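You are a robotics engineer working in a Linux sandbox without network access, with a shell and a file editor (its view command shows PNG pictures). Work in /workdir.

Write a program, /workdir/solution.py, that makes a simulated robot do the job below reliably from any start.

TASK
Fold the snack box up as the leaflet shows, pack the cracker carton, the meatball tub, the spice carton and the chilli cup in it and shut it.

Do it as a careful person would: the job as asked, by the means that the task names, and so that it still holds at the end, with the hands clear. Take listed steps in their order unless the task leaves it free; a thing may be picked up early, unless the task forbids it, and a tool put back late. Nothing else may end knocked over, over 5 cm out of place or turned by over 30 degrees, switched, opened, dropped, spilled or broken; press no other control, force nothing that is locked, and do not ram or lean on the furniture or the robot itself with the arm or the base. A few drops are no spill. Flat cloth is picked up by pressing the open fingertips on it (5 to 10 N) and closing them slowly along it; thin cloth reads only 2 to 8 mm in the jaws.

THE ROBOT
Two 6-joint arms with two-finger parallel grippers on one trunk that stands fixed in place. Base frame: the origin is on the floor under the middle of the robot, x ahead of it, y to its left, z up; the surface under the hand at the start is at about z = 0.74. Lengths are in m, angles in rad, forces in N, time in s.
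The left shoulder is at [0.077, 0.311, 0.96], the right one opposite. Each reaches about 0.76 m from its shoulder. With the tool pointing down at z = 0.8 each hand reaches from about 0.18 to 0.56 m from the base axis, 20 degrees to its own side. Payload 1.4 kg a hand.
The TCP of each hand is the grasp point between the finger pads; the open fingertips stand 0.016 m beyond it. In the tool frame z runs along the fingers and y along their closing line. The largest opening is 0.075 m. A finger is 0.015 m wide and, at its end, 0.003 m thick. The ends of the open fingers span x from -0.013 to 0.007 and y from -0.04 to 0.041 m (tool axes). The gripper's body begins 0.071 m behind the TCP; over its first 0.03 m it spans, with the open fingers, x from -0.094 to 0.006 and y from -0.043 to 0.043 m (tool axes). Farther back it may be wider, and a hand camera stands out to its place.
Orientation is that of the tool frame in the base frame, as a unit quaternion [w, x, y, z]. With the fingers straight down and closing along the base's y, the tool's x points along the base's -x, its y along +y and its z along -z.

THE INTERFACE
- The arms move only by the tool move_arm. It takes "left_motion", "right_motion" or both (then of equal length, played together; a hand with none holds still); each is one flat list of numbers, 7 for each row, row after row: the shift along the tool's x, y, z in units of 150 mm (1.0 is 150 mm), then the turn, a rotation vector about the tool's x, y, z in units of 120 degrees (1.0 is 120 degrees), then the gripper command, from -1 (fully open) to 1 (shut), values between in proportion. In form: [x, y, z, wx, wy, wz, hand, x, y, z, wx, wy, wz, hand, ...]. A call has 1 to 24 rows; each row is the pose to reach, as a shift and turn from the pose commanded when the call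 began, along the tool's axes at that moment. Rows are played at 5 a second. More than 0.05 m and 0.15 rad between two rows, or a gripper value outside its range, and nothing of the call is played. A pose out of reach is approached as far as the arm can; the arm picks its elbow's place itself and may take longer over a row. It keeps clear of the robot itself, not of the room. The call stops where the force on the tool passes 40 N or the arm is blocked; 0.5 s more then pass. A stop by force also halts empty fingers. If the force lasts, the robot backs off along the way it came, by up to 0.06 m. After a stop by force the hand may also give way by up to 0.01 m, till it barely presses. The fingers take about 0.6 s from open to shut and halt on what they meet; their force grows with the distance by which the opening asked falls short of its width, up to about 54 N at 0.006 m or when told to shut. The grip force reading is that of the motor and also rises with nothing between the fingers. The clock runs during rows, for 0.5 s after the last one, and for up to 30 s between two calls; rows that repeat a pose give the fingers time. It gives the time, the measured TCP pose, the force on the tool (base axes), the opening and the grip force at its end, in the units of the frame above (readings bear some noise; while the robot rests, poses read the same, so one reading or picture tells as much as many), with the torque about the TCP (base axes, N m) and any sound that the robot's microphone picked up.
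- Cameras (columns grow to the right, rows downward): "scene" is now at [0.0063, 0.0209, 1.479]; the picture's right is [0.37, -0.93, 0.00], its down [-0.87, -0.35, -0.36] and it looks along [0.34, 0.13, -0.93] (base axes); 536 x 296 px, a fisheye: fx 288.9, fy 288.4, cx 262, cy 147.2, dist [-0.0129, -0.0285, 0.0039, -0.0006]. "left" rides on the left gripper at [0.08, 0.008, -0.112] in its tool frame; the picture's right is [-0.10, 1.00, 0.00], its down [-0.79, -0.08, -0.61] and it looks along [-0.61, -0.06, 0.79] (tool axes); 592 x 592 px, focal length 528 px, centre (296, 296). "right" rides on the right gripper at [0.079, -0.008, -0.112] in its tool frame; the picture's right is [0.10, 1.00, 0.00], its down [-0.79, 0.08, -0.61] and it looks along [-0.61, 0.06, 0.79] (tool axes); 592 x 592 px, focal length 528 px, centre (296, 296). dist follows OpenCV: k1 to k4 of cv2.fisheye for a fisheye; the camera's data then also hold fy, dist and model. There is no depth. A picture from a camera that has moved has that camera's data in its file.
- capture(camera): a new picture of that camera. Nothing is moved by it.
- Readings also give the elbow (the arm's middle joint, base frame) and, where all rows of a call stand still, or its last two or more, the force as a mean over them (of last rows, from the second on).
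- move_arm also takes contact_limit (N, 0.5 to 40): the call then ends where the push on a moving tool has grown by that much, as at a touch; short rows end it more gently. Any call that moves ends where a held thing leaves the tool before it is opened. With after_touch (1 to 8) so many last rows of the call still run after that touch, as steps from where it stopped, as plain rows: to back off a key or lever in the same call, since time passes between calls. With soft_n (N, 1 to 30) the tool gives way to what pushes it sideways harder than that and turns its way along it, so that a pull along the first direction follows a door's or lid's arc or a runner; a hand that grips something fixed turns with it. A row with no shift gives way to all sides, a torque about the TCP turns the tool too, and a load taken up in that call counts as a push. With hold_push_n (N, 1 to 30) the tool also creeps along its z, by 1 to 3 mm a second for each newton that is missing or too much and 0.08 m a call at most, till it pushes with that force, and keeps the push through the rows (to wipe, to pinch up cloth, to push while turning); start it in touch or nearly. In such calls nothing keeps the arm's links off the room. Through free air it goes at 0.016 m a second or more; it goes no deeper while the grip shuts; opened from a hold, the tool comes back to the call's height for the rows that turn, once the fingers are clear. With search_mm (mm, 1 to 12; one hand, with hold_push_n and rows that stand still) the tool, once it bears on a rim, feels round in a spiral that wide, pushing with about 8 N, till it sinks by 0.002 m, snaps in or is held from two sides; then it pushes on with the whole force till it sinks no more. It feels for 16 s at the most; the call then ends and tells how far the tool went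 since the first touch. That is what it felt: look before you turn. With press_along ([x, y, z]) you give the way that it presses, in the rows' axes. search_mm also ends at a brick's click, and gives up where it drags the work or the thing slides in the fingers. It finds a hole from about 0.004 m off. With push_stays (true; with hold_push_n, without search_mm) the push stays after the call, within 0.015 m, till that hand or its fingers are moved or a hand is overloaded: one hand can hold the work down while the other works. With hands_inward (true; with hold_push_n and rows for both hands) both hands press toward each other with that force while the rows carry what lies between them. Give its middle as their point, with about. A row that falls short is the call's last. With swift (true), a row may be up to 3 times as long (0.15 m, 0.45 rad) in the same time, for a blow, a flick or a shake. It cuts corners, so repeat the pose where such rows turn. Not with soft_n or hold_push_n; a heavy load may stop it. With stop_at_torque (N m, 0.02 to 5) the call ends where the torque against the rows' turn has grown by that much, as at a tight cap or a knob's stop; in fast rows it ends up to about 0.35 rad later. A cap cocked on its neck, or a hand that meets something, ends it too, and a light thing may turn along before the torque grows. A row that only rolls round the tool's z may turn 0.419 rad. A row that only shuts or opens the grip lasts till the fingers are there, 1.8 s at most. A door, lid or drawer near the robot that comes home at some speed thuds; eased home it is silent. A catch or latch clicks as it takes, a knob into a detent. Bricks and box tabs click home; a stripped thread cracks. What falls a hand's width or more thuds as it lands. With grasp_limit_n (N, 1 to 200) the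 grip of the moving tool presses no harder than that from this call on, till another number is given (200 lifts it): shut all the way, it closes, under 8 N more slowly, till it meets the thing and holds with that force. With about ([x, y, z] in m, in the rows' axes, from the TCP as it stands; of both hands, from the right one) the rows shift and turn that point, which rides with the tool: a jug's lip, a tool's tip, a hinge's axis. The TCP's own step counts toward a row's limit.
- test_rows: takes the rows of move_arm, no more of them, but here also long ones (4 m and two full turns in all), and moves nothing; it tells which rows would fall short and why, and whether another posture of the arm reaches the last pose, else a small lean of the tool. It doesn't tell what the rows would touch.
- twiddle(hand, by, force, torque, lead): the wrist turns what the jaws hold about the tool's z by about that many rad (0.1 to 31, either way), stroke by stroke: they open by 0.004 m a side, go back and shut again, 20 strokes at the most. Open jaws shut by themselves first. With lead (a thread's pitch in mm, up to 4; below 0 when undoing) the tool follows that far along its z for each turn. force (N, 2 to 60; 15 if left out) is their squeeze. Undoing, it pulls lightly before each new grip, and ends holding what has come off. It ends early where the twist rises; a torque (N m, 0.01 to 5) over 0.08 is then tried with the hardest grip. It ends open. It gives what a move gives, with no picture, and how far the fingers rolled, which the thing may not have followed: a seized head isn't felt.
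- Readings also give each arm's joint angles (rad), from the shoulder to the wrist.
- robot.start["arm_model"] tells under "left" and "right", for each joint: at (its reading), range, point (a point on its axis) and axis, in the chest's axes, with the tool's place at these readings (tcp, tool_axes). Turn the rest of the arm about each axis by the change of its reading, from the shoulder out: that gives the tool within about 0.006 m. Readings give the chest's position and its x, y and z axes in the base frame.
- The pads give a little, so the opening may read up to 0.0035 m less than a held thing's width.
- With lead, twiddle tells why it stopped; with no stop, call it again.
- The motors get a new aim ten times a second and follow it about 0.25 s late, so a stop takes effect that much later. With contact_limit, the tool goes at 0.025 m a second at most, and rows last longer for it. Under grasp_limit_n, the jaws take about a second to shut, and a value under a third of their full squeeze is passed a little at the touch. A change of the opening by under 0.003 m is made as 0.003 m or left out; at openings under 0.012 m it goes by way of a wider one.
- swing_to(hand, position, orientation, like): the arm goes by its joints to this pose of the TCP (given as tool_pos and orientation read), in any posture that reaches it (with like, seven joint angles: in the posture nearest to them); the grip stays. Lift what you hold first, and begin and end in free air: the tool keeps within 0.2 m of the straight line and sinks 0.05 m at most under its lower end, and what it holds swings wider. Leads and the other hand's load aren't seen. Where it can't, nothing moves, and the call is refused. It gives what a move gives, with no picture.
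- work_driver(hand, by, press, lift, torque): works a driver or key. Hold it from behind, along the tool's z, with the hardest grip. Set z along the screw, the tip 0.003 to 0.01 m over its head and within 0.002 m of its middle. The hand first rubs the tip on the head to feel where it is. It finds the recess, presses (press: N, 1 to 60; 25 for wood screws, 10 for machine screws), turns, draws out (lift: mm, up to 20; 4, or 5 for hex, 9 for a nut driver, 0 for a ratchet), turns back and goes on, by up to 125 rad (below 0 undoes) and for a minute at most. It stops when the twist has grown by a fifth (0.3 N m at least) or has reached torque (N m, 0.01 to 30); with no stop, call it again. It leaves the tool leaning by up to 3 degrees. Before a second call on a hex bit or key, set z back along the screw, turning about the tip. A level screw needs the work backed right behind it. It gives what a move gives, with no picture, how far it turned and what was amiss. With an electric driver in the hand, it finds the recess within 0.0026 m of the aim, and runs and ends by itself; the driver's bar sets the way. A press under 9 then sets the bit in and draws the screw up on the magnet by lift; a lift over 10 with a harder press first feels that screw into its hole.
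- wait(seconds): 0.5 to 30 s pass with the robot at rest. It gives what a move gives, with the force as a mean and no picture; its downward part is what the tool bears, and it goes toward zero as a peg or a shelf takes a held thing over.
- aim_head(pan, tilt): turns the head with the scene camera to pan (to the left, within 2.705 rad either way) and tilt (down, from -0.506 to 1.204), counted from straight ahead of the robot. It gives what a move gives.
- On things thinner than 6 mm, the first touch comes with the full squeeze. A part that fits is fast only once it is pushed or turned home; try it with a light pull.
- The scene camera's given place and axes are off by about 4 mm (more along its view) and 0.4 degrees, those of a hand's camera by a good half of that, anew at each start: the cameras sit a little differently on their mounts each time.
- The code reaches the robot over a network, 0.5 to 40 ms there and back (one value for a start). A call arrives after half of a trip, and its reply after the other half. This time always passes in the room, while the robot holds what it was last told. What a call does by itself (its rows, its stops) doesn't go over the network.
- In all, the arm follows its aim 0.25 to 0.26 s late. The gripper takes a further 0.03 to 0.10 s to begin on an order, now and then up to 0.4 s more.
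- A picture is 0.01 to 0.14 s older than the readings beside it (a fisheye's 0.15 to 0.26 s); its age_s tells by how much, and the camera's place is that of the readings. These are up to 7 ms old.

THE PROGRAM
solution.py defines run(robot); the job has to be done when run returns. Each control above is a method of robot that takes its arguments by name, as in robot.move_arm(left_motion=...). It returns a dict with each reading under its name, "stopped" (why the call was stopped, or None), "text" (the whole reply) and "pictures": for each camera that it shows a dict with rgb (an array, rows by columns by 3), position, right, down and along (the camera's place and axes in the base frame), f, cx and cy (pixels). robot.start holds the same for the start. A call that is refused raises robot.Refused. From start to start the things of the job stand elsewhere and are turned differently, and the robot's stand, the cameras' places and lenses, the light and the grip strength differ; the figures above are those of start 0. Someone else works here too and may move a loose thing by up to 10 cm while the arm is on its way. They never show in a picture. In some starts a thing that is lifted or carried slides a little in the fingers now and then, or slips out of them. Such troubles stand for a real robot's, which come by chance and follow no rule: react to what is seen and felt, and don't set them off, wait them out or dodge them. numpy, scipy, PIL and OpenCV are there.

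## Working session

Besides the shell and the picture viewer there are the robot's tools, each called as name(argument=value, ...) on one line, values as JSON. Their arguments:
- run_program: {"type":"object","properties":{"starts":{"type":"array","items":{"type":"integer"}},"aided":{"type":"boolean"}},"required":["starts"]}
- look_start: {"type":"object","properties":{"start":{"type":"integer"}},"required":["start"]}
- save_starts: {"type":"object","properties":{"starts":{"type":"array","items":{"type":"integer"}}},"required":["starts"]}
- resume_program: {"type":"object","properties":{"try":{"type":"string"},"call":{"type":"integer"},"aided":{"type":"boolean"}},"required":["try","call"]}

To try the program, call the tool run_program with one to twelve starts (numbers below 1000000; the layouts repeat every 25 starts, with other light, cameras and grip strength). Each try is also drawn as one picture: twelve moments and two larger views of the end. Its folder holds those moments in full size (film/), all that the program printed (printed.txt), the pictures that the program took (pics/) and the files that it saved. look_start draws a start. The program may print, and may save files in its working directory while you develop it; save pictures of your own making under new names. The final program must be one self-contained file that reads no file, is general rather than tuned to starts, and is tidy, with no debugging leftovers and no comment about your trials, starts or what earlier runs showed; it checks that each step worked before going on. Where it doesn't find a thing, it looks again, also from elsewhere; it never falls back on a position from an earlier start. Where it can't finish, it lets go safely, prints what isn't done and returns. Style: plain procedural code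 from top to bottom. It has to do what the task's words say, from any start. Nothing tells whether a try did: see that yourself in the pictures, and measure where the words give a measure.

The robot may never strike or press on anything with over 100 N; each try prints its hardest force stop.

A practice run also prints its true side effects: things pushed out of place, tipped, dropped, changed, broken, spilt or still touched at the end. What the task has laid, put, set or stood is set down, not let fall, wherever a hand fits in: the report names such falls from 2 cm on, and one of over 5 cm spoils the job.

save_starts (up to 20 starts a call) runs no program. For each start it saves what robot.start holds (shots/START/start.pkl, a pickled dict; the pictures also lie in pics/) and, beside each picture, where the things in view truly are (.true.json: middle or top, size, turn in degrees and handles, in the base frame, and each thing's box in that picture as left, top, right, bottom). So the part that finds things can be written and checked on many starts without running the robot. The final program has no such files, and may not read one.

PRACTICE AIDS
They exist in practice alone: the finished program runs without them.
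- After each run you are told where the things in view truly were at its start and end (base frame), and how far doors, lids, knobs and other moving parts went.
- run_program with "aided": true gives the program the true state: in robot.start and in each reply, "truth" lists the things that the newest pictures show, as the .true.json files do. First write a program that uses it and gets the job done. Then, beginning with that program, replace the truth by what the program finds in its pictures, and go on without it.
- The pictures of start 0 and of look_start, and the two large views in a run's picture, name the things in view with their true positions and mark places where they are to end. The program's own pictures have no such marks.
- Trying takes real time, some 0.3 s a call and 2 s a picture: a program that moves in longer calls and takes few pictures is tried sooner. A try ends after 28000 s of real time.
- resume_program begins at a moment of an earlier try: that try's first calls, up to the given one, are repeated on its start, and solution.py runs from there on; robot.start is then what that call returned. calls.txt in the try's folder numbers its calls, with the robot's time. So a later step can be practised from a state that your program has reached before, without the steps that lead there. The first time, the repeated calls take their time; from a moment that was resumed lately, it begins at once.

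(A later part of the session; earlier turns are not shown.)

```bash
cd /workdir; cat tools/ed.py tools/ls.sh tools/lv.py; cat solution.py; ls exp exp2 tools
```

```text
def sub(p,*pairs):
    p='/workdir/'+(p if '/' in p else 'src/'+p); s=open(p).read()
    for a,b in pairs:
        assert s.count(a)==1,(p,a,s.count(a)); s=s.replace(a,b)
    open(p,'w').write(s)
def between(p,a,b,new):
    p='/workdir/'+(p if '/' in p else 'src/'+p); s=open(p).read(); i=s.index(a); j=s.index(b,i) if b else len(s)
    open(p,'w').write(s[:i]+new+s[j:])
#!/bin/bash
# compact logs: ls.sh RUN [from-pattern]
for d in /workdir/runs/$1_start*; do echo "== ${d##*_}"; sed -n "/${2:-.}/,\$p" $d/log.txt | grep -v ' cal \|^ *$' | sed -E 's/ z[01] t0//; s/\| off \[[^]]*\]//; s/ [A-Za-z]+=-?[012]\b//g; s/ +[0-9]+s$//; s/t=[0-9]+ //; s/ +/ /g; s/stopped in row//; s/Trying again: the//' | cut -c1-${3:-150}; done
"lv.py run start first last [keys] [hands]: per-call view of a log"
import sys,pickle,glob,os; os.environ['DRY']='1'; sys.path[:0]=['/workdir/exp2']
from dev import *
L=pickle.load(open(f'/workdir/runs/{sys.argv[1]}_start{sys.argv[2]}/log.pkl','rb')); a,b=int(sys.argv[3]),int(sys.argv[4])
keys=sys.argv[5].split(',') if len(sys.argv)>5 and sys.argv[5] else []; hs=[h for h in HANDS if h[0] in (sys.argv[6] if len(sys.argv)>6 else 'lr')]
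f=lambda v:' '.join('%.0f'%x for x in v); f1=lambda v:' '.join('%.1f'%x for x in v)
for e in L:
    if a<=e['n']<=b and 'hands' in e and not(e['where'].split('>')[-1].startswith(('swing','set_jaws')) and 'arrive' not in e['where']):
        s=f"{e['n']} {e['where'].split('>')[0 if 'bring' not in e['where'] else 1].split(':')[1]}>{e['where'].split('>')[-1][:9]}"
        for h in hs:
            if h in e['moved'] or len(hs)==1:
                p=e.get('push',{}).get(h); fi=p[2] if p else 0
                s+=f" |{h[0]} {f(e['hands'][h][fi if fi>=0 else 2])}"+(f" ({f(e['hands'][h][fi if fi>=0 else 2]-p[1])}) F {f1(p[0])}" if p else '')+" w%.1f g%.0f"%e['hands'][h][3:]
        if 'snack box' in e['truth']:
            A=true_angles(e['truth']); s+=' | '+' '.join('%s=%.0f'%(k,A.get(NM[k],0)) for k in keys)+' b '+f(true_box(e['truth']))
        if '|l' in s or '|r' in s: print(s)
import sys; sys.path.insert(0,'/workdir/exp2')
import dev
def run(robot): dev.go(robot)
exp:
__pycache__
dev.py
e1.py
e10.py
e11.py
e12.py
e2.py
e3.py
e4.py
e5.py
e6.py
e7.py
e8.py
e9.py
f1.py
f2.py
f3.py
g1.py
g2.py
g3.py
g4.py
g5.py
g6.py
g7.py
g8.py
h1.py
h2.py
h3.py
h4.py
h5.py
h6.py
h7.py
h8.py
h9.py
i1.py
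i2.py
i3.py
i4.py
i5.py
i6.py
i7.py
i8.py
i9.py
j1.py
j2.py
j3.py
j4.py
j5.py
j6.py
j7.py
j8.py
lib.py
ops.py

exp2:
__pycache__
dev.py

tools:
__pycache__
ba.py
bodyfit.py
cal1.py
cal2.py
cal3.py
cal5.py
cal6.py
cal7.py
crop.py
dry.py
dry2.py
dv.py
ed.py
edgefit.py
feas.py
fixv.py
flatfit.py
fo.py
geom.py
guard.py
guardfit.py
hl.py
kin.py
kin0.py
l2.sh
last.sh
lay2.py
layouts.py
lg.sh
ls.sh
lv.py
mkcal.py
off.py
ov.py
pics.py
pl.py
stiff.py
t.py
tips.py
```

```bash
cd /workdir && cat exp/i5.py; python3 tools/lv.py 092 4 366 408 Sf,Sn,Eff,Efn,FW,WT,IW l
```

```text
import sys; sys.path.insert(0,'/workdir/exp')
from i4 import *
def roll():
    move(h,[G(89,F=(0,0,-16))],step=10); rep(h,'up')
    move(l,[sig(15,28,0,2,174)]); rep(l,'',-1)
    for P in ([(28,28,5,3),(45,22,25,3)],[(60,16,45,5),(75,10,55,5)],[(90,5,55,6)],[(105,0,50,4)]):
        m=shove(l,[sig(*p,u=174) for p in P],most=12)
        if m>14: raise Exception('stuck')
    mark('105')
    R=tilted(-30,0,90)
    for z,w in((36,44),(28,39),(22,35),(17,30)):
        shove(l,[at([0,83-w,z],R,w,-1,(0,0,-6))],most=15,close=2); cap('left'); print(angles())
    for w in(22,15,9):
        move(l,[at([0,83,16],R,w,1,(0,0,-3))],step=5,rest=1,grasp_limit_n=40,persist=1); cap('left'); rep(l,w,1)
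    move(l,[at([0,83,15],R,9,1,(0,0,-2),9)],rest=3); cap('left'); rep(l,w,1)
    mark('rolled')
    move(l,[at([0,92,15],R,30,1)],rest=2); rep(l,'open',1); move(l,[at([0,92,80],R,30,1)]); cap('left'); print(angles()); 
    move(h,[G(88,w=30,sq=0)],rest=2); move(h,[G(88,w=30,sq=0,up=50)]); truth('scene'); print(angles()); mark('free')
def run(robot):
    start(robot,('069',206))
    try: roll()
    except Exception as e: print('FAIL',e)
    finally: finish()
366 172>roll_fron |l -128 704 243 (-1 1 3) F 0.4 0.1 -1.6 w0.0 g40 | Sf=84 Sn=75 Eff=81 Efn=75 FW=44 WT=1 IW=1 b 375 -202 -1
367 173>swing:109 |l -1 179 37 w0.0 g40 | Sf=84 Sn=75 Eff=81 Efn=75 FW=44 WT=1 IW=1 b 375 -202 -1
368 173>swing:109 |l -1 179 37 (-1 1 -1) F 0.1 -0.0 0.1 w0.0 g40 | Sf=84 Sn=75 Eff=81 Efn=75 FW=44 WT=1 IW=1 b 375 -202 -1
370 174>roll_fron |l -1 153 62 (-1 1 -1) F 0.0 -0.3 -0.0 w0.0 g40 | Sf=84 Sn=75 Eff=81 Efn=75 FW=44 WT=1 IW=1 b 375 -202 -1
371 175>shove:346 |l 0 146 69 (0 -2 3) F -0.0 -0.6 0.3 w0.0 g40 | Sf=84 Sn=75 Eff=81 Efn=75 FW=48 WT=1 IW=1 b 375 -202 -1
372 175>shove:346 |l 0 139 75 (0 2 -1) F 0.2 -0.7 -0.6 w0.0 g40 | Sf=84 Sn=74 Eff=81 Efn=76 FW=53 WT=1 IW=1 b 375 -202 -1
373 175>shove:346 |l -0 124 83 (-0 -0 -1) F -0.6 0.6 1.0 w0.0 g40 | Sf=84 Sn=74 Eff=81 Efn=80 FW=63 WT=2 IW=1 b 375 -202 -1
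374 175>shove:346 |l -1 112 88 (-1 1 -1) F -0.2 -0.5 0.6 w0.0 g40 | Sf=84 Sn=74 Eff=81 Efn=83 FW=70 WT=2 IW=1 b 375 -202 -1
375 175>shove:346 |l -1 97 91 (-1 1 -2) F -0.0 -0.8 0.4 w0.0 g40 | Sf=84 Sn=74 Eff=81 Efn=86 FW=79 WT=3 IW=2 b 375 -202 -1
376 175>shove:346 |l -1 83 93 (-1 2 -2) F -0.0 -0.7 0.4 w0.0 g40 | Sf=84 Sn=74 Eff=81 Efn=89 FW=87 WT=3 IW=2 b 375 -203 -1
377 176>roll_fron |l -2 83 93 (-2 1 -1) F 0.0 -0.8 0.4 w0.0 g40 | Sf=89 Sn=74 Eff=81 Efn=89 FW=87 WT=3 IW=2 b 375 -203 -1
378 178>shove:346 |l -2 71 92 (-2 1 -1) F -0.1 -1.5 -0.2 w1.8 g0 | Sf=89 Sn=74 Eff=81 Efn=92 FW=90 WT=10 IW=8 b 375 -203 -1
379 178>shove:346 |l -2 62 88 (-2 4 1) F 0.5 -3.3 -2.7 w15.6 g0 | Sf=89 Sn=74 Eff=81 Efn=95 FW=91 WT=19 IW=13 b 374 -203 -1
380 178>shove:346 |l -2 59 86 (-2 1 -1) F 0.4 -3.3 -2.5 w15.6 g0 | Sf=89 Sn=74 Eff=81 Efn=96 FW=91 WT=23 IW=13 b 374 -203 -1
381 178>shove:346 |l -4 48 79 (-4 -0 -0) F 0.5 -2.4 -3.5 w37.5 g0 | Sf=89 Sn=75 Eff=81 Efn=102 FW=91 WT=41 IW=14 b 374 -204 0
382 178>shove:346 |l -4 41 66 (-4 -1 -2) F 0.3 -0.9 -4.0 w52.5 g0 | Sf=89 Sn=81 Eff=81 Efn=107 FW=91 WT=62 IW=13 b 374 -204 0
383 178>shove:346 |l -4 39 51 (-4 1 -5) F -0.1 0.5 -4.4 w55.5 g1 | Sf=89 Sn=90 Eff=81 Efn=104 FW=90 WT=84 IW=12 b 374 -204 0
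384 178>shove:346 |l -2 43 43 (-2 4 -1) F 0.8 0.5 -4.3 w49.6 g0 | Sf=90 Sn=90 Eff=81 Efn=92 FW=89 WT=95 IW=15 b 374 -204 0
385 181>shove:346 |l -2 42 37 (-2 3 1) F 1.1 -0.8 -6.2 w43.5 g0 | Sf=90 Sn=90 Eff=81 Efn=91 FW=89 WT=97 IW=24 b 374 -203 0
386 181>shove:346 |l -1 45 27 (-1 1 -1) F 0.0 0.2 -4.6 w38.7 g1 | Sf=90 Sn=90 Eff=81 Efn=90 FW=89 WT=97 IW=36 b 374 -203 0
387 181>shove:346 |l -3 52 10 (-3 4 -12) F -1.2 1.2 -1.3 w34.8 g1 | Sf=90 Sn=90 Eff=81 Efn=90 FW=88 WT=96 IW=57 b 374 -203 0
388 181>shove:346 |l -3 54 8 (-3 1 -9) F -0.6 0.9 -2.6 w30.0 g2 | Sf=90 Sn=90 Eff=81 Efn=90 FW=89 WT=96 IW=59 b 374 -203 -1
389 183>roll_fron |l -2 83 8 (-2 -0 -8) F -1.3 1.3 0.3 w25.0 g10 | Sf=90 Sn=90 Eff=81 Efn=90 FW=89 WT=94 IW=66 b 374 -203 -1
390 183>roll_fron |l -3 83 7 (-3 0 -9) F -1.2 1.5 0.0 w24.9 g9 | Sf=90 Sn=90 Eff=81 Efn=90 FW=89 WT=93 IW=67 b 374 -203 -1
391 184>roll_fron |l -2 83 8 (-2 0 -10) F -1.3 1.9 1.4 w24.8 g8 | Sf=90 Sn=90 Eff=81 Efn=90 FW=89 WT=93 IW=67 b 374 -203 -1
392 185>roll_fron |l -2 71 10 (-2 -7 -10) F -1.5 2.1 3.7 w24.8 g7 | Sf=90 Sn=90 Eff=81 Efn=90 FW=89 WT=93 IW=68 b 374 -203 -1
393 186>roll_fron |l -11 83 57 (-11 5 -18) F -0.5 1.2 5.4 w22.5 g5 | Sf=92 Sn=89 Eff=81 Efn=90 FW=89 WT=88 IW=75 b 359 -190 -2
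395 187>press_wal |l -15 86 42 (-15 11 -11) F 1.1 -0.4 -0.1 w20.8 g8 | Sf=89 Sn=89 Eff=81 Efn=90 FW=89 WT=86 IW=77 b 357 -188 -2
396 187>press_wal |l -15 86 41 (-15 11 -12) F 0.9 0.0 -2.5 w20.8 g7 | Sf=89 Sn=89 Eff=81 Efn=90 FW=89 WT=86 IW=77 b 357 -188 -2
397 187>press_wal |l -16 86 39 (-16 11 -14) F 1.1 0.0 -5.7 w20.8 g7 | Sf=89 Sn=89 Eff=81 Efn=90 FW=89 WT=86 IW=77 b 356 -188 -2
398 187>press_wal |l -18 87 34 (-18 12 -19) F 0.5 1.0 -6.2 w20.8 g7 | Sf=89 Sn=89 Eff=81 Efn=90 FW=89 WT=86 IW=77 b 356 -188 -2
399 187>press_wal |l -18 86 33 (-18 11 -20) F 0.6 1.1 -5.3 w20.4 g14 | Sf=89 Sn=89 Eff=81 Efn=90 FW=89 WT=86 IW=78 b 356 -189 -2
400 187>let_go:60 |l -19 84 29 (-1 -2 -4) F -0.4 1.5 2.3 w19.3 g8 | Sf=89 Sn=89 Eff=81 Efn=90 FW=89 WT=83 IW=83 b 355 -191 -1
401 187>let_go:63 |l -19 81 31 (-1 -5 -2) F -0.2 1.0 1.1 w40.4 g1 | Sf=88 Sn=88 Eff=81 Efn=89 FW=88 WT=80 IW=68 b 355 -191 -1
402 187>let_go:64 |l -27 91 81 (-0 1 -0) F 0.2 -0.2 -0.3 w40.4 g0 | Sf=84 Sn=80 Eff=81 Efn=79 FW=51 WT=55 IW=46 b 354 -192 -1
403 188>let_go:60 |l -27 91 81 (-1 1 0) F 0.2 -0.1 -0.2 w40.4 g0 | Sf=89 Sn=80 Eff=81 Efn=78 FW=48 WT=54 IW=46 b 354 -192 -1
404 188>let_go:63 |l -27 91 81 (-1 1 0) F 0.2 -0.1 -0.2 w40.4 g0 | Sf=80 Sn=80 Eff=81 Efn=78 FW=48 WT=54 IW=46 b 354 -191 -1
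405 188>let_go:64 |l -27 91 81 (-1 1 0) F 0.2 -0.2 -0.3 w40.4 g0 | Sf=80 Sn=80 Eff=81 Efn=78 FW=48 WT=54 IW=46 b 354 -191 -1
```

```bash
cd /workdir && cat exp/i6.py exp/i7.py | head -80; cat exp/j6.py exp/j8.py
```

```text
import sys; sys.path.insert(0,'/workdir/exp')
from i4 import *
def run(robot):
    start(robot,('070',249))
    try:
        R=tilted(-20,15,0)
        move(l,[at([0,77,75],R,0)],rest=2); move(l,[at([0,77,54],R,0)],step=6); cap('left'); rep(l,'over')
        for F in(2,5,8,12,16):
            move(l,[at([0,77,52],R,0,0,(0,0,-F))]); rep(l,F)
        cap('left'); lift_off(l,30); cap('left'); print(angles()); truth('scene'); mark('pressed')
    except Exception as e: print('FAIL',e)
    finally: finish()
import sys; sys.path.insert(0,'/workdir/exp')
from i4 import *
def run(robot):
    start(robot,('071',261))
    try:
        park(l); move(h,[dict(S['aim'][h],tip=S['aim'][h]['tip']+60*Z,width=75)])
        for t,b,e,d in(((50,73,8),-90,35,185),((-50,73,8),-90,35,185),((-50,73,8),-130,45,200)):
            g=view(h,t,b,e,d,True)
            swing(h,dict(g,tip=g['tip']+70*Z)); move(h,[g]); cap(h); move(h,[dict(g,tip=g['tip']+70*Z)])
    except Exception as e: print('FAIL',e)
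    finally: finish()
import sys; sys.path.insert(0,'/workdir/exp')
from j5 import *
def on_bw(b,lam,w,F=0,r=43,off=2,x=-10,Fz=0):
    ch={'back wall':b}; p=on_panel('back wall',(x,-81.5-r,-off),ch)
    return at(p,rot(X,lam)@tilted(-15,0,90),w,-1,(0,F,Fz))
def rear(): return to_box(read_tip(h,-1))
def duo(g,share=0.45):
    L=dict(S['aim'][l],force=-16*Z-share*g['force']*[1,1,0]); return play({h:[g],l:[L]})
def bw_push():
    b0=S['angles']['back wall']
    move(h,[dict(S['aim'][h],width=8,squeeze=0)]); g=on_bw(b0,57,8,off=1); swing(h,shifted(g,(0,-45,8))); move(h,[shifted(g,(0,-15,0))],step=10)
    F=0.5
    for b in(b0+8,40,50,60,70,78,84,90):
        for _ in range(4):
            g=on_bw(b,57+min(9,(b-b0)/4),8,F,Fz=-0.25*F); duo(g); miss=to_box(g['tip'])[1]-rear()[1]
            F=np.clip(F+0.2*miss,0,10)
            if miss<2: break
        rep(h,'%.0f F %.1f miss %.1f'%(b,F,miss),-1)
        if b in(50,70,90): cap('left')
    mark('bw up'); F=min(F,8)
    for lam,w in((60,20),(55,35),(48,50),(42,60),(36,62)):
        duo(on_bw(90,lam,w,F,r=38,Fz=-3)); rep(h,lam,-1)
    cap('left'); truth('scene'); mark('lid down')
def run(robot):
    start(robot,('082',471)); S['leaflet']=600
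    try: bw_push()
    except Exception as e: print('FAIL',e); raise
    finally: finish()
import sys; sys.path.insert(0,'/workdir/exp')
from j7 import *
def straddle(z,F,Fz,lam=30,w=68):
    return at([-12,-84+w*np.cos(np.radians(lam)),z],rot(X,lam)@tilted(-15,0,90),w,1,(0,F,-Fz))
def tuck():
    back=at([-12,-85,35],rot(X,38)@tilted(-15,0,90),64,-1); R=tilted(-10,50,90); t=to_box(read_tip(l)); x=-12
    move(h,[dict(back,force=1.5*Y)]); rep(h,'right',-1)
    move(l,[at(t,R,0),at(t+[0,6,6],R,0),at([x,115,70],R,0),at([x,110,100],R,0)],step=12)
    truth('scene'); print(angles())
    for y,z in((92,94),(84,86),(74,81),(64,78),(54,76),(53,67),(54,58)):
        m=work({l:[at([x,y,z],R,0)],h:[back]},firm=4.5,close=3); rep(l,'%d %d m %.1f'%(y,z,m)); rep(h,'',-1)
        if y==54: cap('left')
    mark('tucked'); F=min(4,read_push(l)@-Y); g=at([x,58,58],R,0,0,(0,-F,0))
    for z,Fz,lam in((68,2,34),(62,5,30),(58,7,28),(55,9,26)):
        play({l:[g],h:[straddle(z,F,Fz,lam)]}); rep(h,'down',1); rep(l)
    cap('left'); t=to_box(read_tip(l))
    for f in(0.5,0): play({l:[at([x,t[1]+(76-t[1])*(1-f),60],R,0,0,-f*F*Y)],h:[straddle(53,f*F,9,26)]})
    move(l,[at([10,100,70],R,0),at([10,100,100],R,0)],step=12); truth('scene'); print(angles()); cap('left')
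    R=tilted(-10,30,90); move(l,[at([0,58,105],R,0)]); move(l,[at([0,58,70],R,0),at([0,58,60],R,0,0,(0,0,-4)),at([0,58,52],R,0,0,(0,0,-10))],step=6,rest=1); rep(l,'press')
    g=dict(S['aim'][h],force=0*Z); move(h,[g,shifted(g,(0,-12,10)),shifted(g,(0,-40,60))],step=12); rep(l,'right off')
    lift_off(l,60); cap('left'); truth('scene'); print(angles()); call('wait',seconds=10); truth('scene'); print(angles())
def run(robot):
    start(robot,('083',502)); S['leaflet']=600
    try: tuck()
    except Exception as e: print('FAIL',e); raise
    finally: finish()
```

```bash
cd /workdir && python3 tools/lv.py 092 21 412 465 Sf,Sn,Eff,Efn,FW,WT,IW l | head -40; python3 tools/lv.py 092 0 582 626 Sf,Sn,Eff,Efn,FW,WT,IW l | head -30
```

```text
413 171>set_jaws: |l -111 689 241 (0 -0 1) F 0.2 0.1 -0.9 w44.3 g0 | Sf=81 Sn=79 Eff=79 Efn=78 FW=50 WT=56 IW=39 b 351 -194 -1
414 171>swing:109 |l -111 689 241 (-0 -0 1) F 0.2 0.1 -0.8 w44.3 g0 | Sf=81 Sn=79 Eff=79 Efn=78 FW=50 WT=56 IW=39 b 351 -194 -1
416 171>close_on: |l -111 689 241 (-0 -0 1) F 0.2 0.1 -0.8 w44.3 g0 | Sf=81 Sn=79 Eff=79 Efn=78 FW=50 WT=56 IW=39 b 351 -194 -1
417 171>close_on: |l -111 689 241 (-0 -0 1) F 0.2 0.1 -0.8 w44.3 g0 | Sf=80 Sn=79 Eff=79 Efn=78 FW=50 WT=56 IW=39 b 350 -194 -1
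418 172>roll_fron |l -111 689 241 (-0 -0 1) F 0.2 0.1 -0.7 w44.3 g0 | Sf=84 Sn=79 Eff=79 Efn=78 FW=49 WT=56 IW=39 b 350 -194 -1
419 173>set_jaws: |l -110 688 238 (0 -1 -2) F -0.2 0.1 1.0 w41.0 g0 | Sf=84 Sn=79 Eff=79 Efn=78 FW=49 WT=56 IW=39 b 350 -194 -1
420 173>swing:109 |l 2 121 91 (-0 0 -4) F -0.7 0.5 1.5 w41.0 g0 | Sf=84 Sn=79 Eff=79 Efn=78 FW=49 WT=56 IW=39 b 350 -194 -1
422 174>roll_fron |l -1 85 70 (-1 3 -1) F 0.3 -0.7 -0.5 w41.0 g0 | Sf=84 Sn=79 Eff=79 Efn=78 FW=50 WT=57 IW=39 b 350 -194 -1
423 175>shove:346 |l -2 76 66 (-2 -4 -1) F -0.5 -0.8 -1.8 w41.0 g0 | Sf=84 Sn=79 Eff=79 Efn=78 FW=55 WT=62 IW=42 b 350 -194 -1
424 175>shove:346 |l -2 68 65 (-2 -2 -1) F -0.2 -0.5 -2.1 w48.2 g0 | Sf=84 Sn=79 Eff=79 Efn=78 FW=62 WT=62 IW=42 b 350 -194 -1
425 175>shove:346 |l -3 61 63 (-3 -1 -1) F 0.0 -0.2 -2.3 w52.9 g0 | Sf=84 Sn=80 Eff=79 Efn=78 FW=69 WT=62 IW=42 b 350 -194 -1
426 175>shove:346 |l -2 55 61 (-2 2 0) F 0.3 -0.6 -3.1 w56.2 g0 | Sf=84 Sn=82 Eff=79 Efn=78 FW=74 WT=61 IW=42 b 350 -194 -1
427 175>shove:346 |l -2 50 58 (-2 5 2) F 0.4 -0.4 -3.4 w56.2 g0 | Sf=84 Sn=84 Eff=79 Efn=78 FW=79 WT=60 IW=42 b 350 -194 -1
428 175>shove:346 |l -2 47 57 (-2 9 6) F 1.3 -1.3 -6.1 w52.9 g0 | Sf=85 Sn=86 Eff=79 Efn=78 FW=83 WT=60 IW=42 b 350 -194 -1
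429 175>shove:346 |l -2 47 56 (-2 9 5) F 1.1 -1.1 -6.7 w52.9 g0 | Sf=85 Sn=86 Eff=79 Efn=78 FW=83 WT=59 IW=43 b 350 -194 -1
430 175>shove:346 |l -3 46 56 (-3 8 5) F 1.8 -1.6 -8.3 w52.9 g0 | Sf=85 Sn=87 Eff=79 Efn=78 FW=84 WT=58 IW=44 b 350 -194 -1
431 175>shove:346 |l -3 45 55 (-3 7 4) F 1.6 -1.3 -7.7 w52.9 g0 | Sf=86 Sn=87 Eff=79 Efn=78 FW=85 WT=57 IW=45 b 350 -194 -1
432 176>roll_fron |l -3 43 53 (-3 5 3) F 1.1 -0.5 -6.4 w52.9 g0 | Sf=89 Sn=90 Eff=79 Efn=78 FW=88 WT=57 IW=45 b 350 -194 -1
433 178>shove:346 |l -2 42 52 (-2 4 3) F 0.9 -0.4 -6.6 w52.9 g0 | Sf=89 Sn=92 Eff=79 Efn=78 FW=90 WT=58 IW=45 b 350 -194 -1
434 178>shove:346 |l -2 42 52 (-2 4 3) F 1.1 -0.3 -6.5 w52.9 g0 | Sf=89 Sn=92 Eff=79 Efn=78 FW=90 WT=58 IW=45 b 350 -194 -1
435 178>shove:346 |l -2 42 52 (-2 4 5) F 1.0 0.1 -5.9 w52.9 g0 | Sf=89 Sn=92 Eff=79 Efn=78 FW=90 WT=58 IW=45 b 350 -194 -1
436 178>shove:346 |l -1 42 52 (-1 4 4) F 1.2 -0.4 -7.7 w52.9 g0 | Sf=89 Sn=92 Eff=79 Efn=78 FW=90 WT=58 IW=45 b 350 -194 -1
437 178>shove:346 |l -0 43 52 (-0 4 6) F 1.0 0.0 -6.1 w49.7 g0 | Sf=89 Sn=92 Eff=79 Efn=78 FW=90 WT=58 IW=45 b 350 -194 -1
438 178>shove:346 |l -1 43 51 (-1 5 5) F 1.0 0.1 -7.2 w50.0 g0 | Sf=89 Sn=92 Eff=79 Efn=78 FW=90 WT=58 IW=45 b 350 -194 -1
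439 178>shove:346 |l -1 43 51 (-1 4 5) F 1.4 -0.2 -8.9 w50.0 g0 | Sf=89 Sn=92 Eff=79 Efn=78 FW=90 WT=58 IW=45 b 350 -194 -1
440 178>shove:346 |l -1 43 51 (-1 5 5) F 0.8 0.3 -9.0 w50.0 g0 | Sf=89 Sn=92 Eff=79 Efn=78 FW=90 WT=58 IW=45 b 350 -194 -1
441 178>shove:346 |l -1 42 51 (-1 4 7) F 1.5 -0.5 -7.1 w49.7 g0 | Sf=89 Sn=92 Eff=79 Efn=78 FW=90 WT=58 IW=45 b 350 -194 -1
442 178>shove:346 |l -0 43 51 (-0 4 6) F 1.1 0.0 -7.5 w49.7 g0 | Sf=89 Sn=92 Eff=79 Efn=78 FW=90 WT=58 IW=45 b 350 -194 -1
443 178>shove:346 |l -1 43 51 (-1 5 6) F 1.0 0.5 -8.0 w50.0 g0 | Sf=89 Sn=92 Eff=79 Efn=78 FW=90 WT=58 IW=45 b 350 -194 -1
444 178>shove:346 |l -1 44 51 (-1 5 6) F 1.5 0.1 -10.1 w50.0 g0 | Sf=89 Sn=92 Eff=79 Efn=78 FW=90 WT=58 IW=45 b 350 -194 -1
445 178>shove:346 |l 0 43 52 (0 4 8) F 1.4 -0.3 -6.7 w49.7 g0 | Sf=89 Sn=92 Eff=79 Efn=78 FW=90 WT=59 IW=44 b 350 -194 -1
446 178>shove:346 |l -1 43 51 (-1 4 8) F 1.2 0.1 -7.8 w50.0 g0 | Sf=89 Sn=92 Eff=79 Efn=78 FW=90 WT=59 IW=44 b 350 -194 -1
447 178>shove:346 |l -1 43 51 (-1 4 7) F 1.1 0.5 -8.8 w50.0 g0 | Sf=89 Sn=92 Eff=79 Efn=78 FW=90 WT=59 IW=44 b 350 -194 -1
448 178>shove:346 |l -1 43 51 (-1 5 7) F 1.2 0.7 -10.0 w50.0 g0 | Sf=89 Sn=92 Eff=79 Efn=78 FW=90 WT=59 IW=45 b 350 -194 -1
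449 181>shove:346 |l -2 42 51 (-2 3 15) F 2.0 -1.6 -9.1 w43.6 g0 | Sf=89 Sn=92 Eff=79 Efn=78 FW=89 WT=59 IW=45 b 350 -194 -1
450 181>shove:346 |l -3 42 50 (-3 3 14) F 2.3 -1.9 -12.8 w43.6 g0 | Sf=89 Sn=92 Eff=79 Efn=78 FW=89 WT=59 IW=45 b 350 -194 -1
451 181>shove:346 |l -2 43 50 (-2 4 14) F 2.0 -1.6 -13.0 w43.6 g0 | Sf=89 Sn=92 Eff=79 Efn=78 FW=89 WT=59 IW=45 b 350 -194 -1
452 181>shove:346 |l -2 42 50 (-2 3 14) F 2.4 -2.0 -13.9 w43.6 g0 | Sf=89 Sn=92 Eff=79 Efn=78 FW=90 WT=59 IW=45 b 350 -194 -1
453 26>let_go:60 |l 1 64 54 (3 0 4) F 0.7 -0.9 -2.3 w43.9 g0 | Sf=89 Sn=92 Eff=79 Efn=78 FW=88 WT=59 IW=44 b 350 -194 -1
454 26>let_go:64 |l -13 65 95 (2 1 -1) F -0.6 0.2 0.8 w43.9 g0 | Sf=89 Sn=79 Eff=79 Efn=78 FW=51 WT=56 IW=39 b 350 -194 -1
583 171>set_jaws: |l -118 694 240 (-1 -2 0) F 0.1 0.3 -0.3 w0.4 g0 | Sf=79 Sn=79 Eff=78 Efn=78 FW=50 WT=55 IW=38 b 374 -189 0
584 171>swing:109 |l -118 694 240 (-1 -2 0) F 0.1 0.3 -0.3 w0.4 g0 | Sf=79 Sn=79 Eff=78 Efn=78 FW=50 WT=55 IW=38 b 374 -189 0
586 171>close_on: |l -119 694 240 (-1 -2 0) F 0.2 0.3 -0.4 w0.4 g0 | Sf=79 Sn=79 Eff=78 Efn=78 FW=50 WT=55 IW=38 b 374 -189 0
587 171>close_on: |l -119 694 240 (-1 -2 0) F 0.2 0.3 -0.4 w0.4 g0 | Sf=77 Sn=79 Eff=78 Efn=78 FW=50 WT=55 IW=38 b 374 -188 0
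588 172>roll_fron |l -118 694 240 (-1 -2 0) F 0.2 0.3 -0.4 w0.4 g0 | Sf=84 Sn=79 Eff=78 Efn=78 FW=49 WT=55 IW=38 b 374 -188 0
589 173>set_jaws: |l -117 697 239 (1 1 -1) F -0.1 -0.1 0.4 w36.5 g0 | Sf=84 Sn=79 Eff=78 Efn=78 FW=49 WT=55 IW=38 b 374 -188 0
590 173>swing:109 |l 2 126 90 (-0 5 -7) F -1.5 1.5 3.3 w36.5 g0 | Sf=84 Sn=79 Eff=78 Efn=78 FW=49 WT=55 IW=38 b 374 -188 0
592 174>roll_fron |l 1 84 71 (1 1 -1) F 0.1 -0.3 -0.1 w36.5 g0 | Sf=84 Sn=79 Eff=78 Efn=78 FW=49 WT=55 IW=38 b 374 -188 0
593 175>shove:346 |l -2 76 64 (-2 -4 -4) F -0.7 -0.7 -1.0 w36.5 g0 | Sf=84 Sn=78 Eff=78 Efn=78 FW=52 WT=62 IW=41 b 374 -188 0
594 175>shove:346 |l -3 68 65 (-3 -3 -3) F 0.1 -0.6 -1.6 w46.4 g0 | Sf=84 Sn=78 Eff=78 Efn=78 FW=58 WT=61 IW=41 b 374 -188 0
595 175>shove:346 |l -3 62 64 (-3 -0 -2) F 0.4 -0.6 -1.8 w51.3 g0 | Sf=84 Sn=78 Eff=78 Efn=78 FW=62 WT=61 IW=41 b 374 -188 0
596 175>shove:346 |l -3 55 61 (-3 1 -1) F 0.5 -0.7 -2.0 w55.1 g0 | Sf=84 Sn=80 Eff=78 Efn=78 FW=70 WT=61 IW=41 b 374 -188 0
597 175>shove:346 |l -2 49 59 (-2 3 1) F 0.9 -1.1 -2.9 w55.1 g0 | Sf=84 Sn=82 Eff=78 Efn=78 FW=75 WT=61 IW=41 b 374 -188 0
598 175>shove:346 |l -3 42 54 (-3 4 1) F 0.7 -0.3 -2.2 w55.1 g0 | Sf=84 Sn=86 Eff=78 Efn=78 FW=83 WT=60 IW=41 b 374 -188 0
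599 176>roll_fron |l -3 42 54 (-3 4 1) F 0.8 -0.4 -2.3 w55.1 g0 | Sf=89 Sn=86 Eff=78 Efn=78 FW=83 WT=60 IW=41 b 374 -188 0
600 178>shove:346 |l -2 39 49 (-2 1 -2) F 0.6 0.4 -5.5 w52.4 g0 | Sf=89 Sn=91 Eff=78 Efn=78 FW=88 WT=61 IW=41 b 374 -188 0
601 178>shove:346 |l -2 38 48 (-2 -0 -2) F 0.8 0.4 -5.6 w52.4 g0 | Sf=89 Sn=92 Eff=78 Efn=78 FW=89 WT=61 IW=41 b 374 -188 0
602 178>shove:346 |l -2 38 48 (-2 -0 -0) F 0.7 0.3 -5.7 w52.4 g0 | Sf=89 Sn=92 Eff=78 Efn=78 FW=89 WT=61 IW=41 b 374 -188 0
603 178>shove:346 |l -2 38 48 (-2 -0 1) F 0.4 1.1 -4.4 w52.4 g0 | Sf=89 Sn=92 Eff=78 Efn=78 FW=89 WT=61 IW=42 b 374 -188 0
604 178>shove:346 |l -2 38 48 (-2 -0 3) F 0.8 0.5 -5.3 w52.4 g0 | Sf=89 Sn=92 Eff=78 Efn=78 FW=89 WT=61 IW=42 b 374 -188 0
605 178>shove:346 |l -1 39 48 (-1 0 4) F 1.0 0.3 -5.7 w49.4 g0 | Sf=89 Sn=92 Eff=78 Efn=78 FW=88 WT=61 IW=42 b 374 -188 0
606 181>shove:346 |l -2 39 47 (-2 -0 11) F 2.3 -1.7 -9.5 w44.5 g7 | Sf=88 Sn=92 Eff=78 Efn=78 FW=88 WT=59 IW=45 b 374 -188 0
607 181>shove:346 |l -2 40 46 (-2 1 10) F 2.0 -1.6 -11.3 w44.5 g7 | Sf=89 Sn=92 Eff=78 Efn=78 FW=88 WT=58 IW=46 b 374 -188 0
608 181>shove:346 |l -2 40 46 (-2 1 10) F 1.3 -1.0 -12.1 w44.1 g6 | Sf=89 Sn=92 Eff=78 Efn=78 FW=88 WT=58 IW=47 b 374 -188 0
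609 181>shove:346 |l -2 40 46 (-2 1 10) F 1.6 -1.2 -13.3 w44.1 g5 | Sf=89 Sn=92 Eff=78 Efn=78 FW=88 WT=57 IW=48 b 374 -188 0
610 181>shove:346 |l -1 41 46 (-1 -3 18) F 2.3 -2.0 -10.7 w42.9 g10 | Sf=89 Sn=92 Eff=78 Efn=78 FW=89 WT=53 IW=51 b 374 -188 0
611 181>shove:346 |l -3 40 45 (-3 -4 17) F 2.5 -2.0 -14.3 w42.9 g9 | Sf=89 Sn=92 Eff=78 Efn=78 FW=89 WT=53 IW=51 b 374 -188 0
612 181>shove:346 |l -3 40 45 (-3 -4 17) F 2.2 -1.8 -15.0 w42.9 g9 | Sf=89 Sn=92 Eff=78 Efn=78 FW=89 WT=53 IW=52 b 374 -188 0
613 181>shove:346 |l -3 40 45 (-3 -4 17) F 2.3 -1.9 -15.2 w42.9 g9 | Sf=89 Sn=92 Eff=78 Efn=78 FW=89 WT=53 IW=52 b 374 -188 0
614 26>let_go:60 |l -2 64 54 (1 2 9) F 1.5 -1.2 -3.5 w39.1 g0 | Sf=89 Sn=84 Eff=78 Efn=78 FW=86 WT=57 IW=44 b 374 -188 0
```

```bash
cd /workdir && bash tools/ls.sh 092 . 120 | grep -v 'fit not\|>>' | awk '/^==/{p=1} /turn_front_ear far/{p=0} p' | cut -c1-120
```

```text
== start0
6 survey edge 195 board low -42 leaflet [ 541.3 -493.4] [628.7 -82.6] box [ 373.5 -226.2 -23. ] box 380 -217 y-23
# 35 slide [ 393. -279. 0.] 85 box 395 -269 y-5
# 85 slide [ 393. -279. 0.] 119 box 409 -276 y-1
# 119 slide [ 393. -279. 0.] 150 box 408 -275 y-1
# 202 slide [ 393. -279. 0.] 236 box 408 -275 y-1
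# 236 lift_side near 268 Sn=20 box 410 -275 y0
# 268 slide [ 393. -279. 0.] 303 Sn=20 box 406 -273 y0
# 303 raise_side near 330 Sn=79 box 414 -274 y2
# 330 carry [ 371. -279. 0.] 345 Sn=78 box 381 -273 y0
# 345 lift_side far 376 Sf=21 Sn=78 box 375 -276 y-3
# 376 raise_side far 403 Sf=80 Sn=78 box 369 -278 y-5
== start18
6 survey edge 288 board low -10 leaflet [ 645.8 -562. ] [ 704.2 -146. ] box [ 486. -231.2 -12.8] box 496 -228 y-13
# 36 slide [ 464. -247. 0.] 76 box 488 -245 y-5
# 76 slide [ 464. -247. 0.] 111 box 486 -245 y-4
# 164 lift_side near 199 Sn=16 box 488 -245 y-3
# 199 slide [ 464. -247. 0.] 235 Sn=16 box 488 -245 y-3
# 235 slide [ 464. -247. 0.] 270 Sn=16 box 485 -245 y-3
# 270 raise_side near 296 Sn=78 box 497 -245 y1
# 296 carry [ 380. -247. 0.] 311 Sn=78 box 390 -248 y0
# 311 lift_side far 342 Sf=21 Sn=78 box 385 -252 y-2
# 342 raise_side far 368 Sf=79 Sn=78 box 381 -254 y-3
== start21
6 survey edge 303 board low 5 leaflet [ 684.2 -443.8] [785.8 -36.2] box [ 443.7 -216.7 -11. ] box 438 -221 y-11
# 38 slide [ 479. -237. 0.] 78 box 468 -241 y-3
# 129 lift_side near 164 Sn=18 box 470 -241 y-3
# 164 raise_side near 190 Sn=79 box 479 -242 y0
# 190 carry [ 380. -237. 0.] 205 Sn=78 box 375 -243 y-1
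# 205 lift_side far 240 Sf=21 Sn=78 box 369 -246 y-3
# 240 raise_side far 267 Sf=81 Sn=78 box 367 -249 y-4
== start23
6 survey edge 246 board low -62 leaflet [ 627.1 -489.9] [742.9 -86.1] box [ 415.7 -283.9 -1.3] box 412 -288 y-1
# 36 slide [ 422. -299. 0.] 73 box 422 -304 y-2
# 124 lift_side near 159 Sn=21 box 424 -305 y-1
# 159 raise_side near 185 Sn=80 box 431 -304 y1
# 185 carry [ 380. -299. 0.] 200 Sn=78 box 380 -303 y0
# 200 lift_side far 232 Sf=21 Sn=78 box 375 -304 y-2
# 232 raise_side far 259 Sf=80 Sn=78 box 369 -306 y-4
== start4
6 survey edge 195 board low 5 leaflet [ 551.3 -469.4] [638.7 -58.6] box [ 393. -187.1 0.5] box 392 -187 y0
# 36 slide [ 393. -238. 0.] 72 box 393 -235 y0
# 124 lift_side near 156 Sn=17 box 396 -236 y1
# 156 raise_side near 182 Sn=80 box 404 -236 y3
# 182 carry [ 376. -238. 0.] 197 Sn=79 box 377 -240 y-1
# 197 lift_side far 228 Sf=21 Sn=79 box 371 -242 y-3
# 228 raise_side far 254 Sf=80 Sn=79 box 365 -244 y-5
# 254 carry [ 376. -238. 0.] 269 Sf=80 Sn=79 box 375 -239 y-1
== start9
6 survey edge 189 board low 107 leaflet [ 536.3 -331.4] [623.7 79.4] box [ 336.1 -137.6 14.9] box 341 -143 y15
# 38 slide [ 393. -235. 0.] 87 box 391 -235 y2
# 140 lift_side near 174 Sn=17 box 394 -235 y3
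# 174 raise_side near 199 Sn=80 Efn=-5 Ebn=-5 box 400 -237 y4 {'Efn': 6}
# 199 carry [ 368. -235. 0.] 214 Sn=79 Efn=-5 Ebn=-5 box 378 -242 y1
# 214 lift_side far 246 Sf=22 Sn=80 Efn=-4 Ebn=-5 box 372 -244 y-2
# 246 raise_side far 272 Sf=80 Sn=80 Efn=-4 Ebn=-5 box 366 -245 y-4
```

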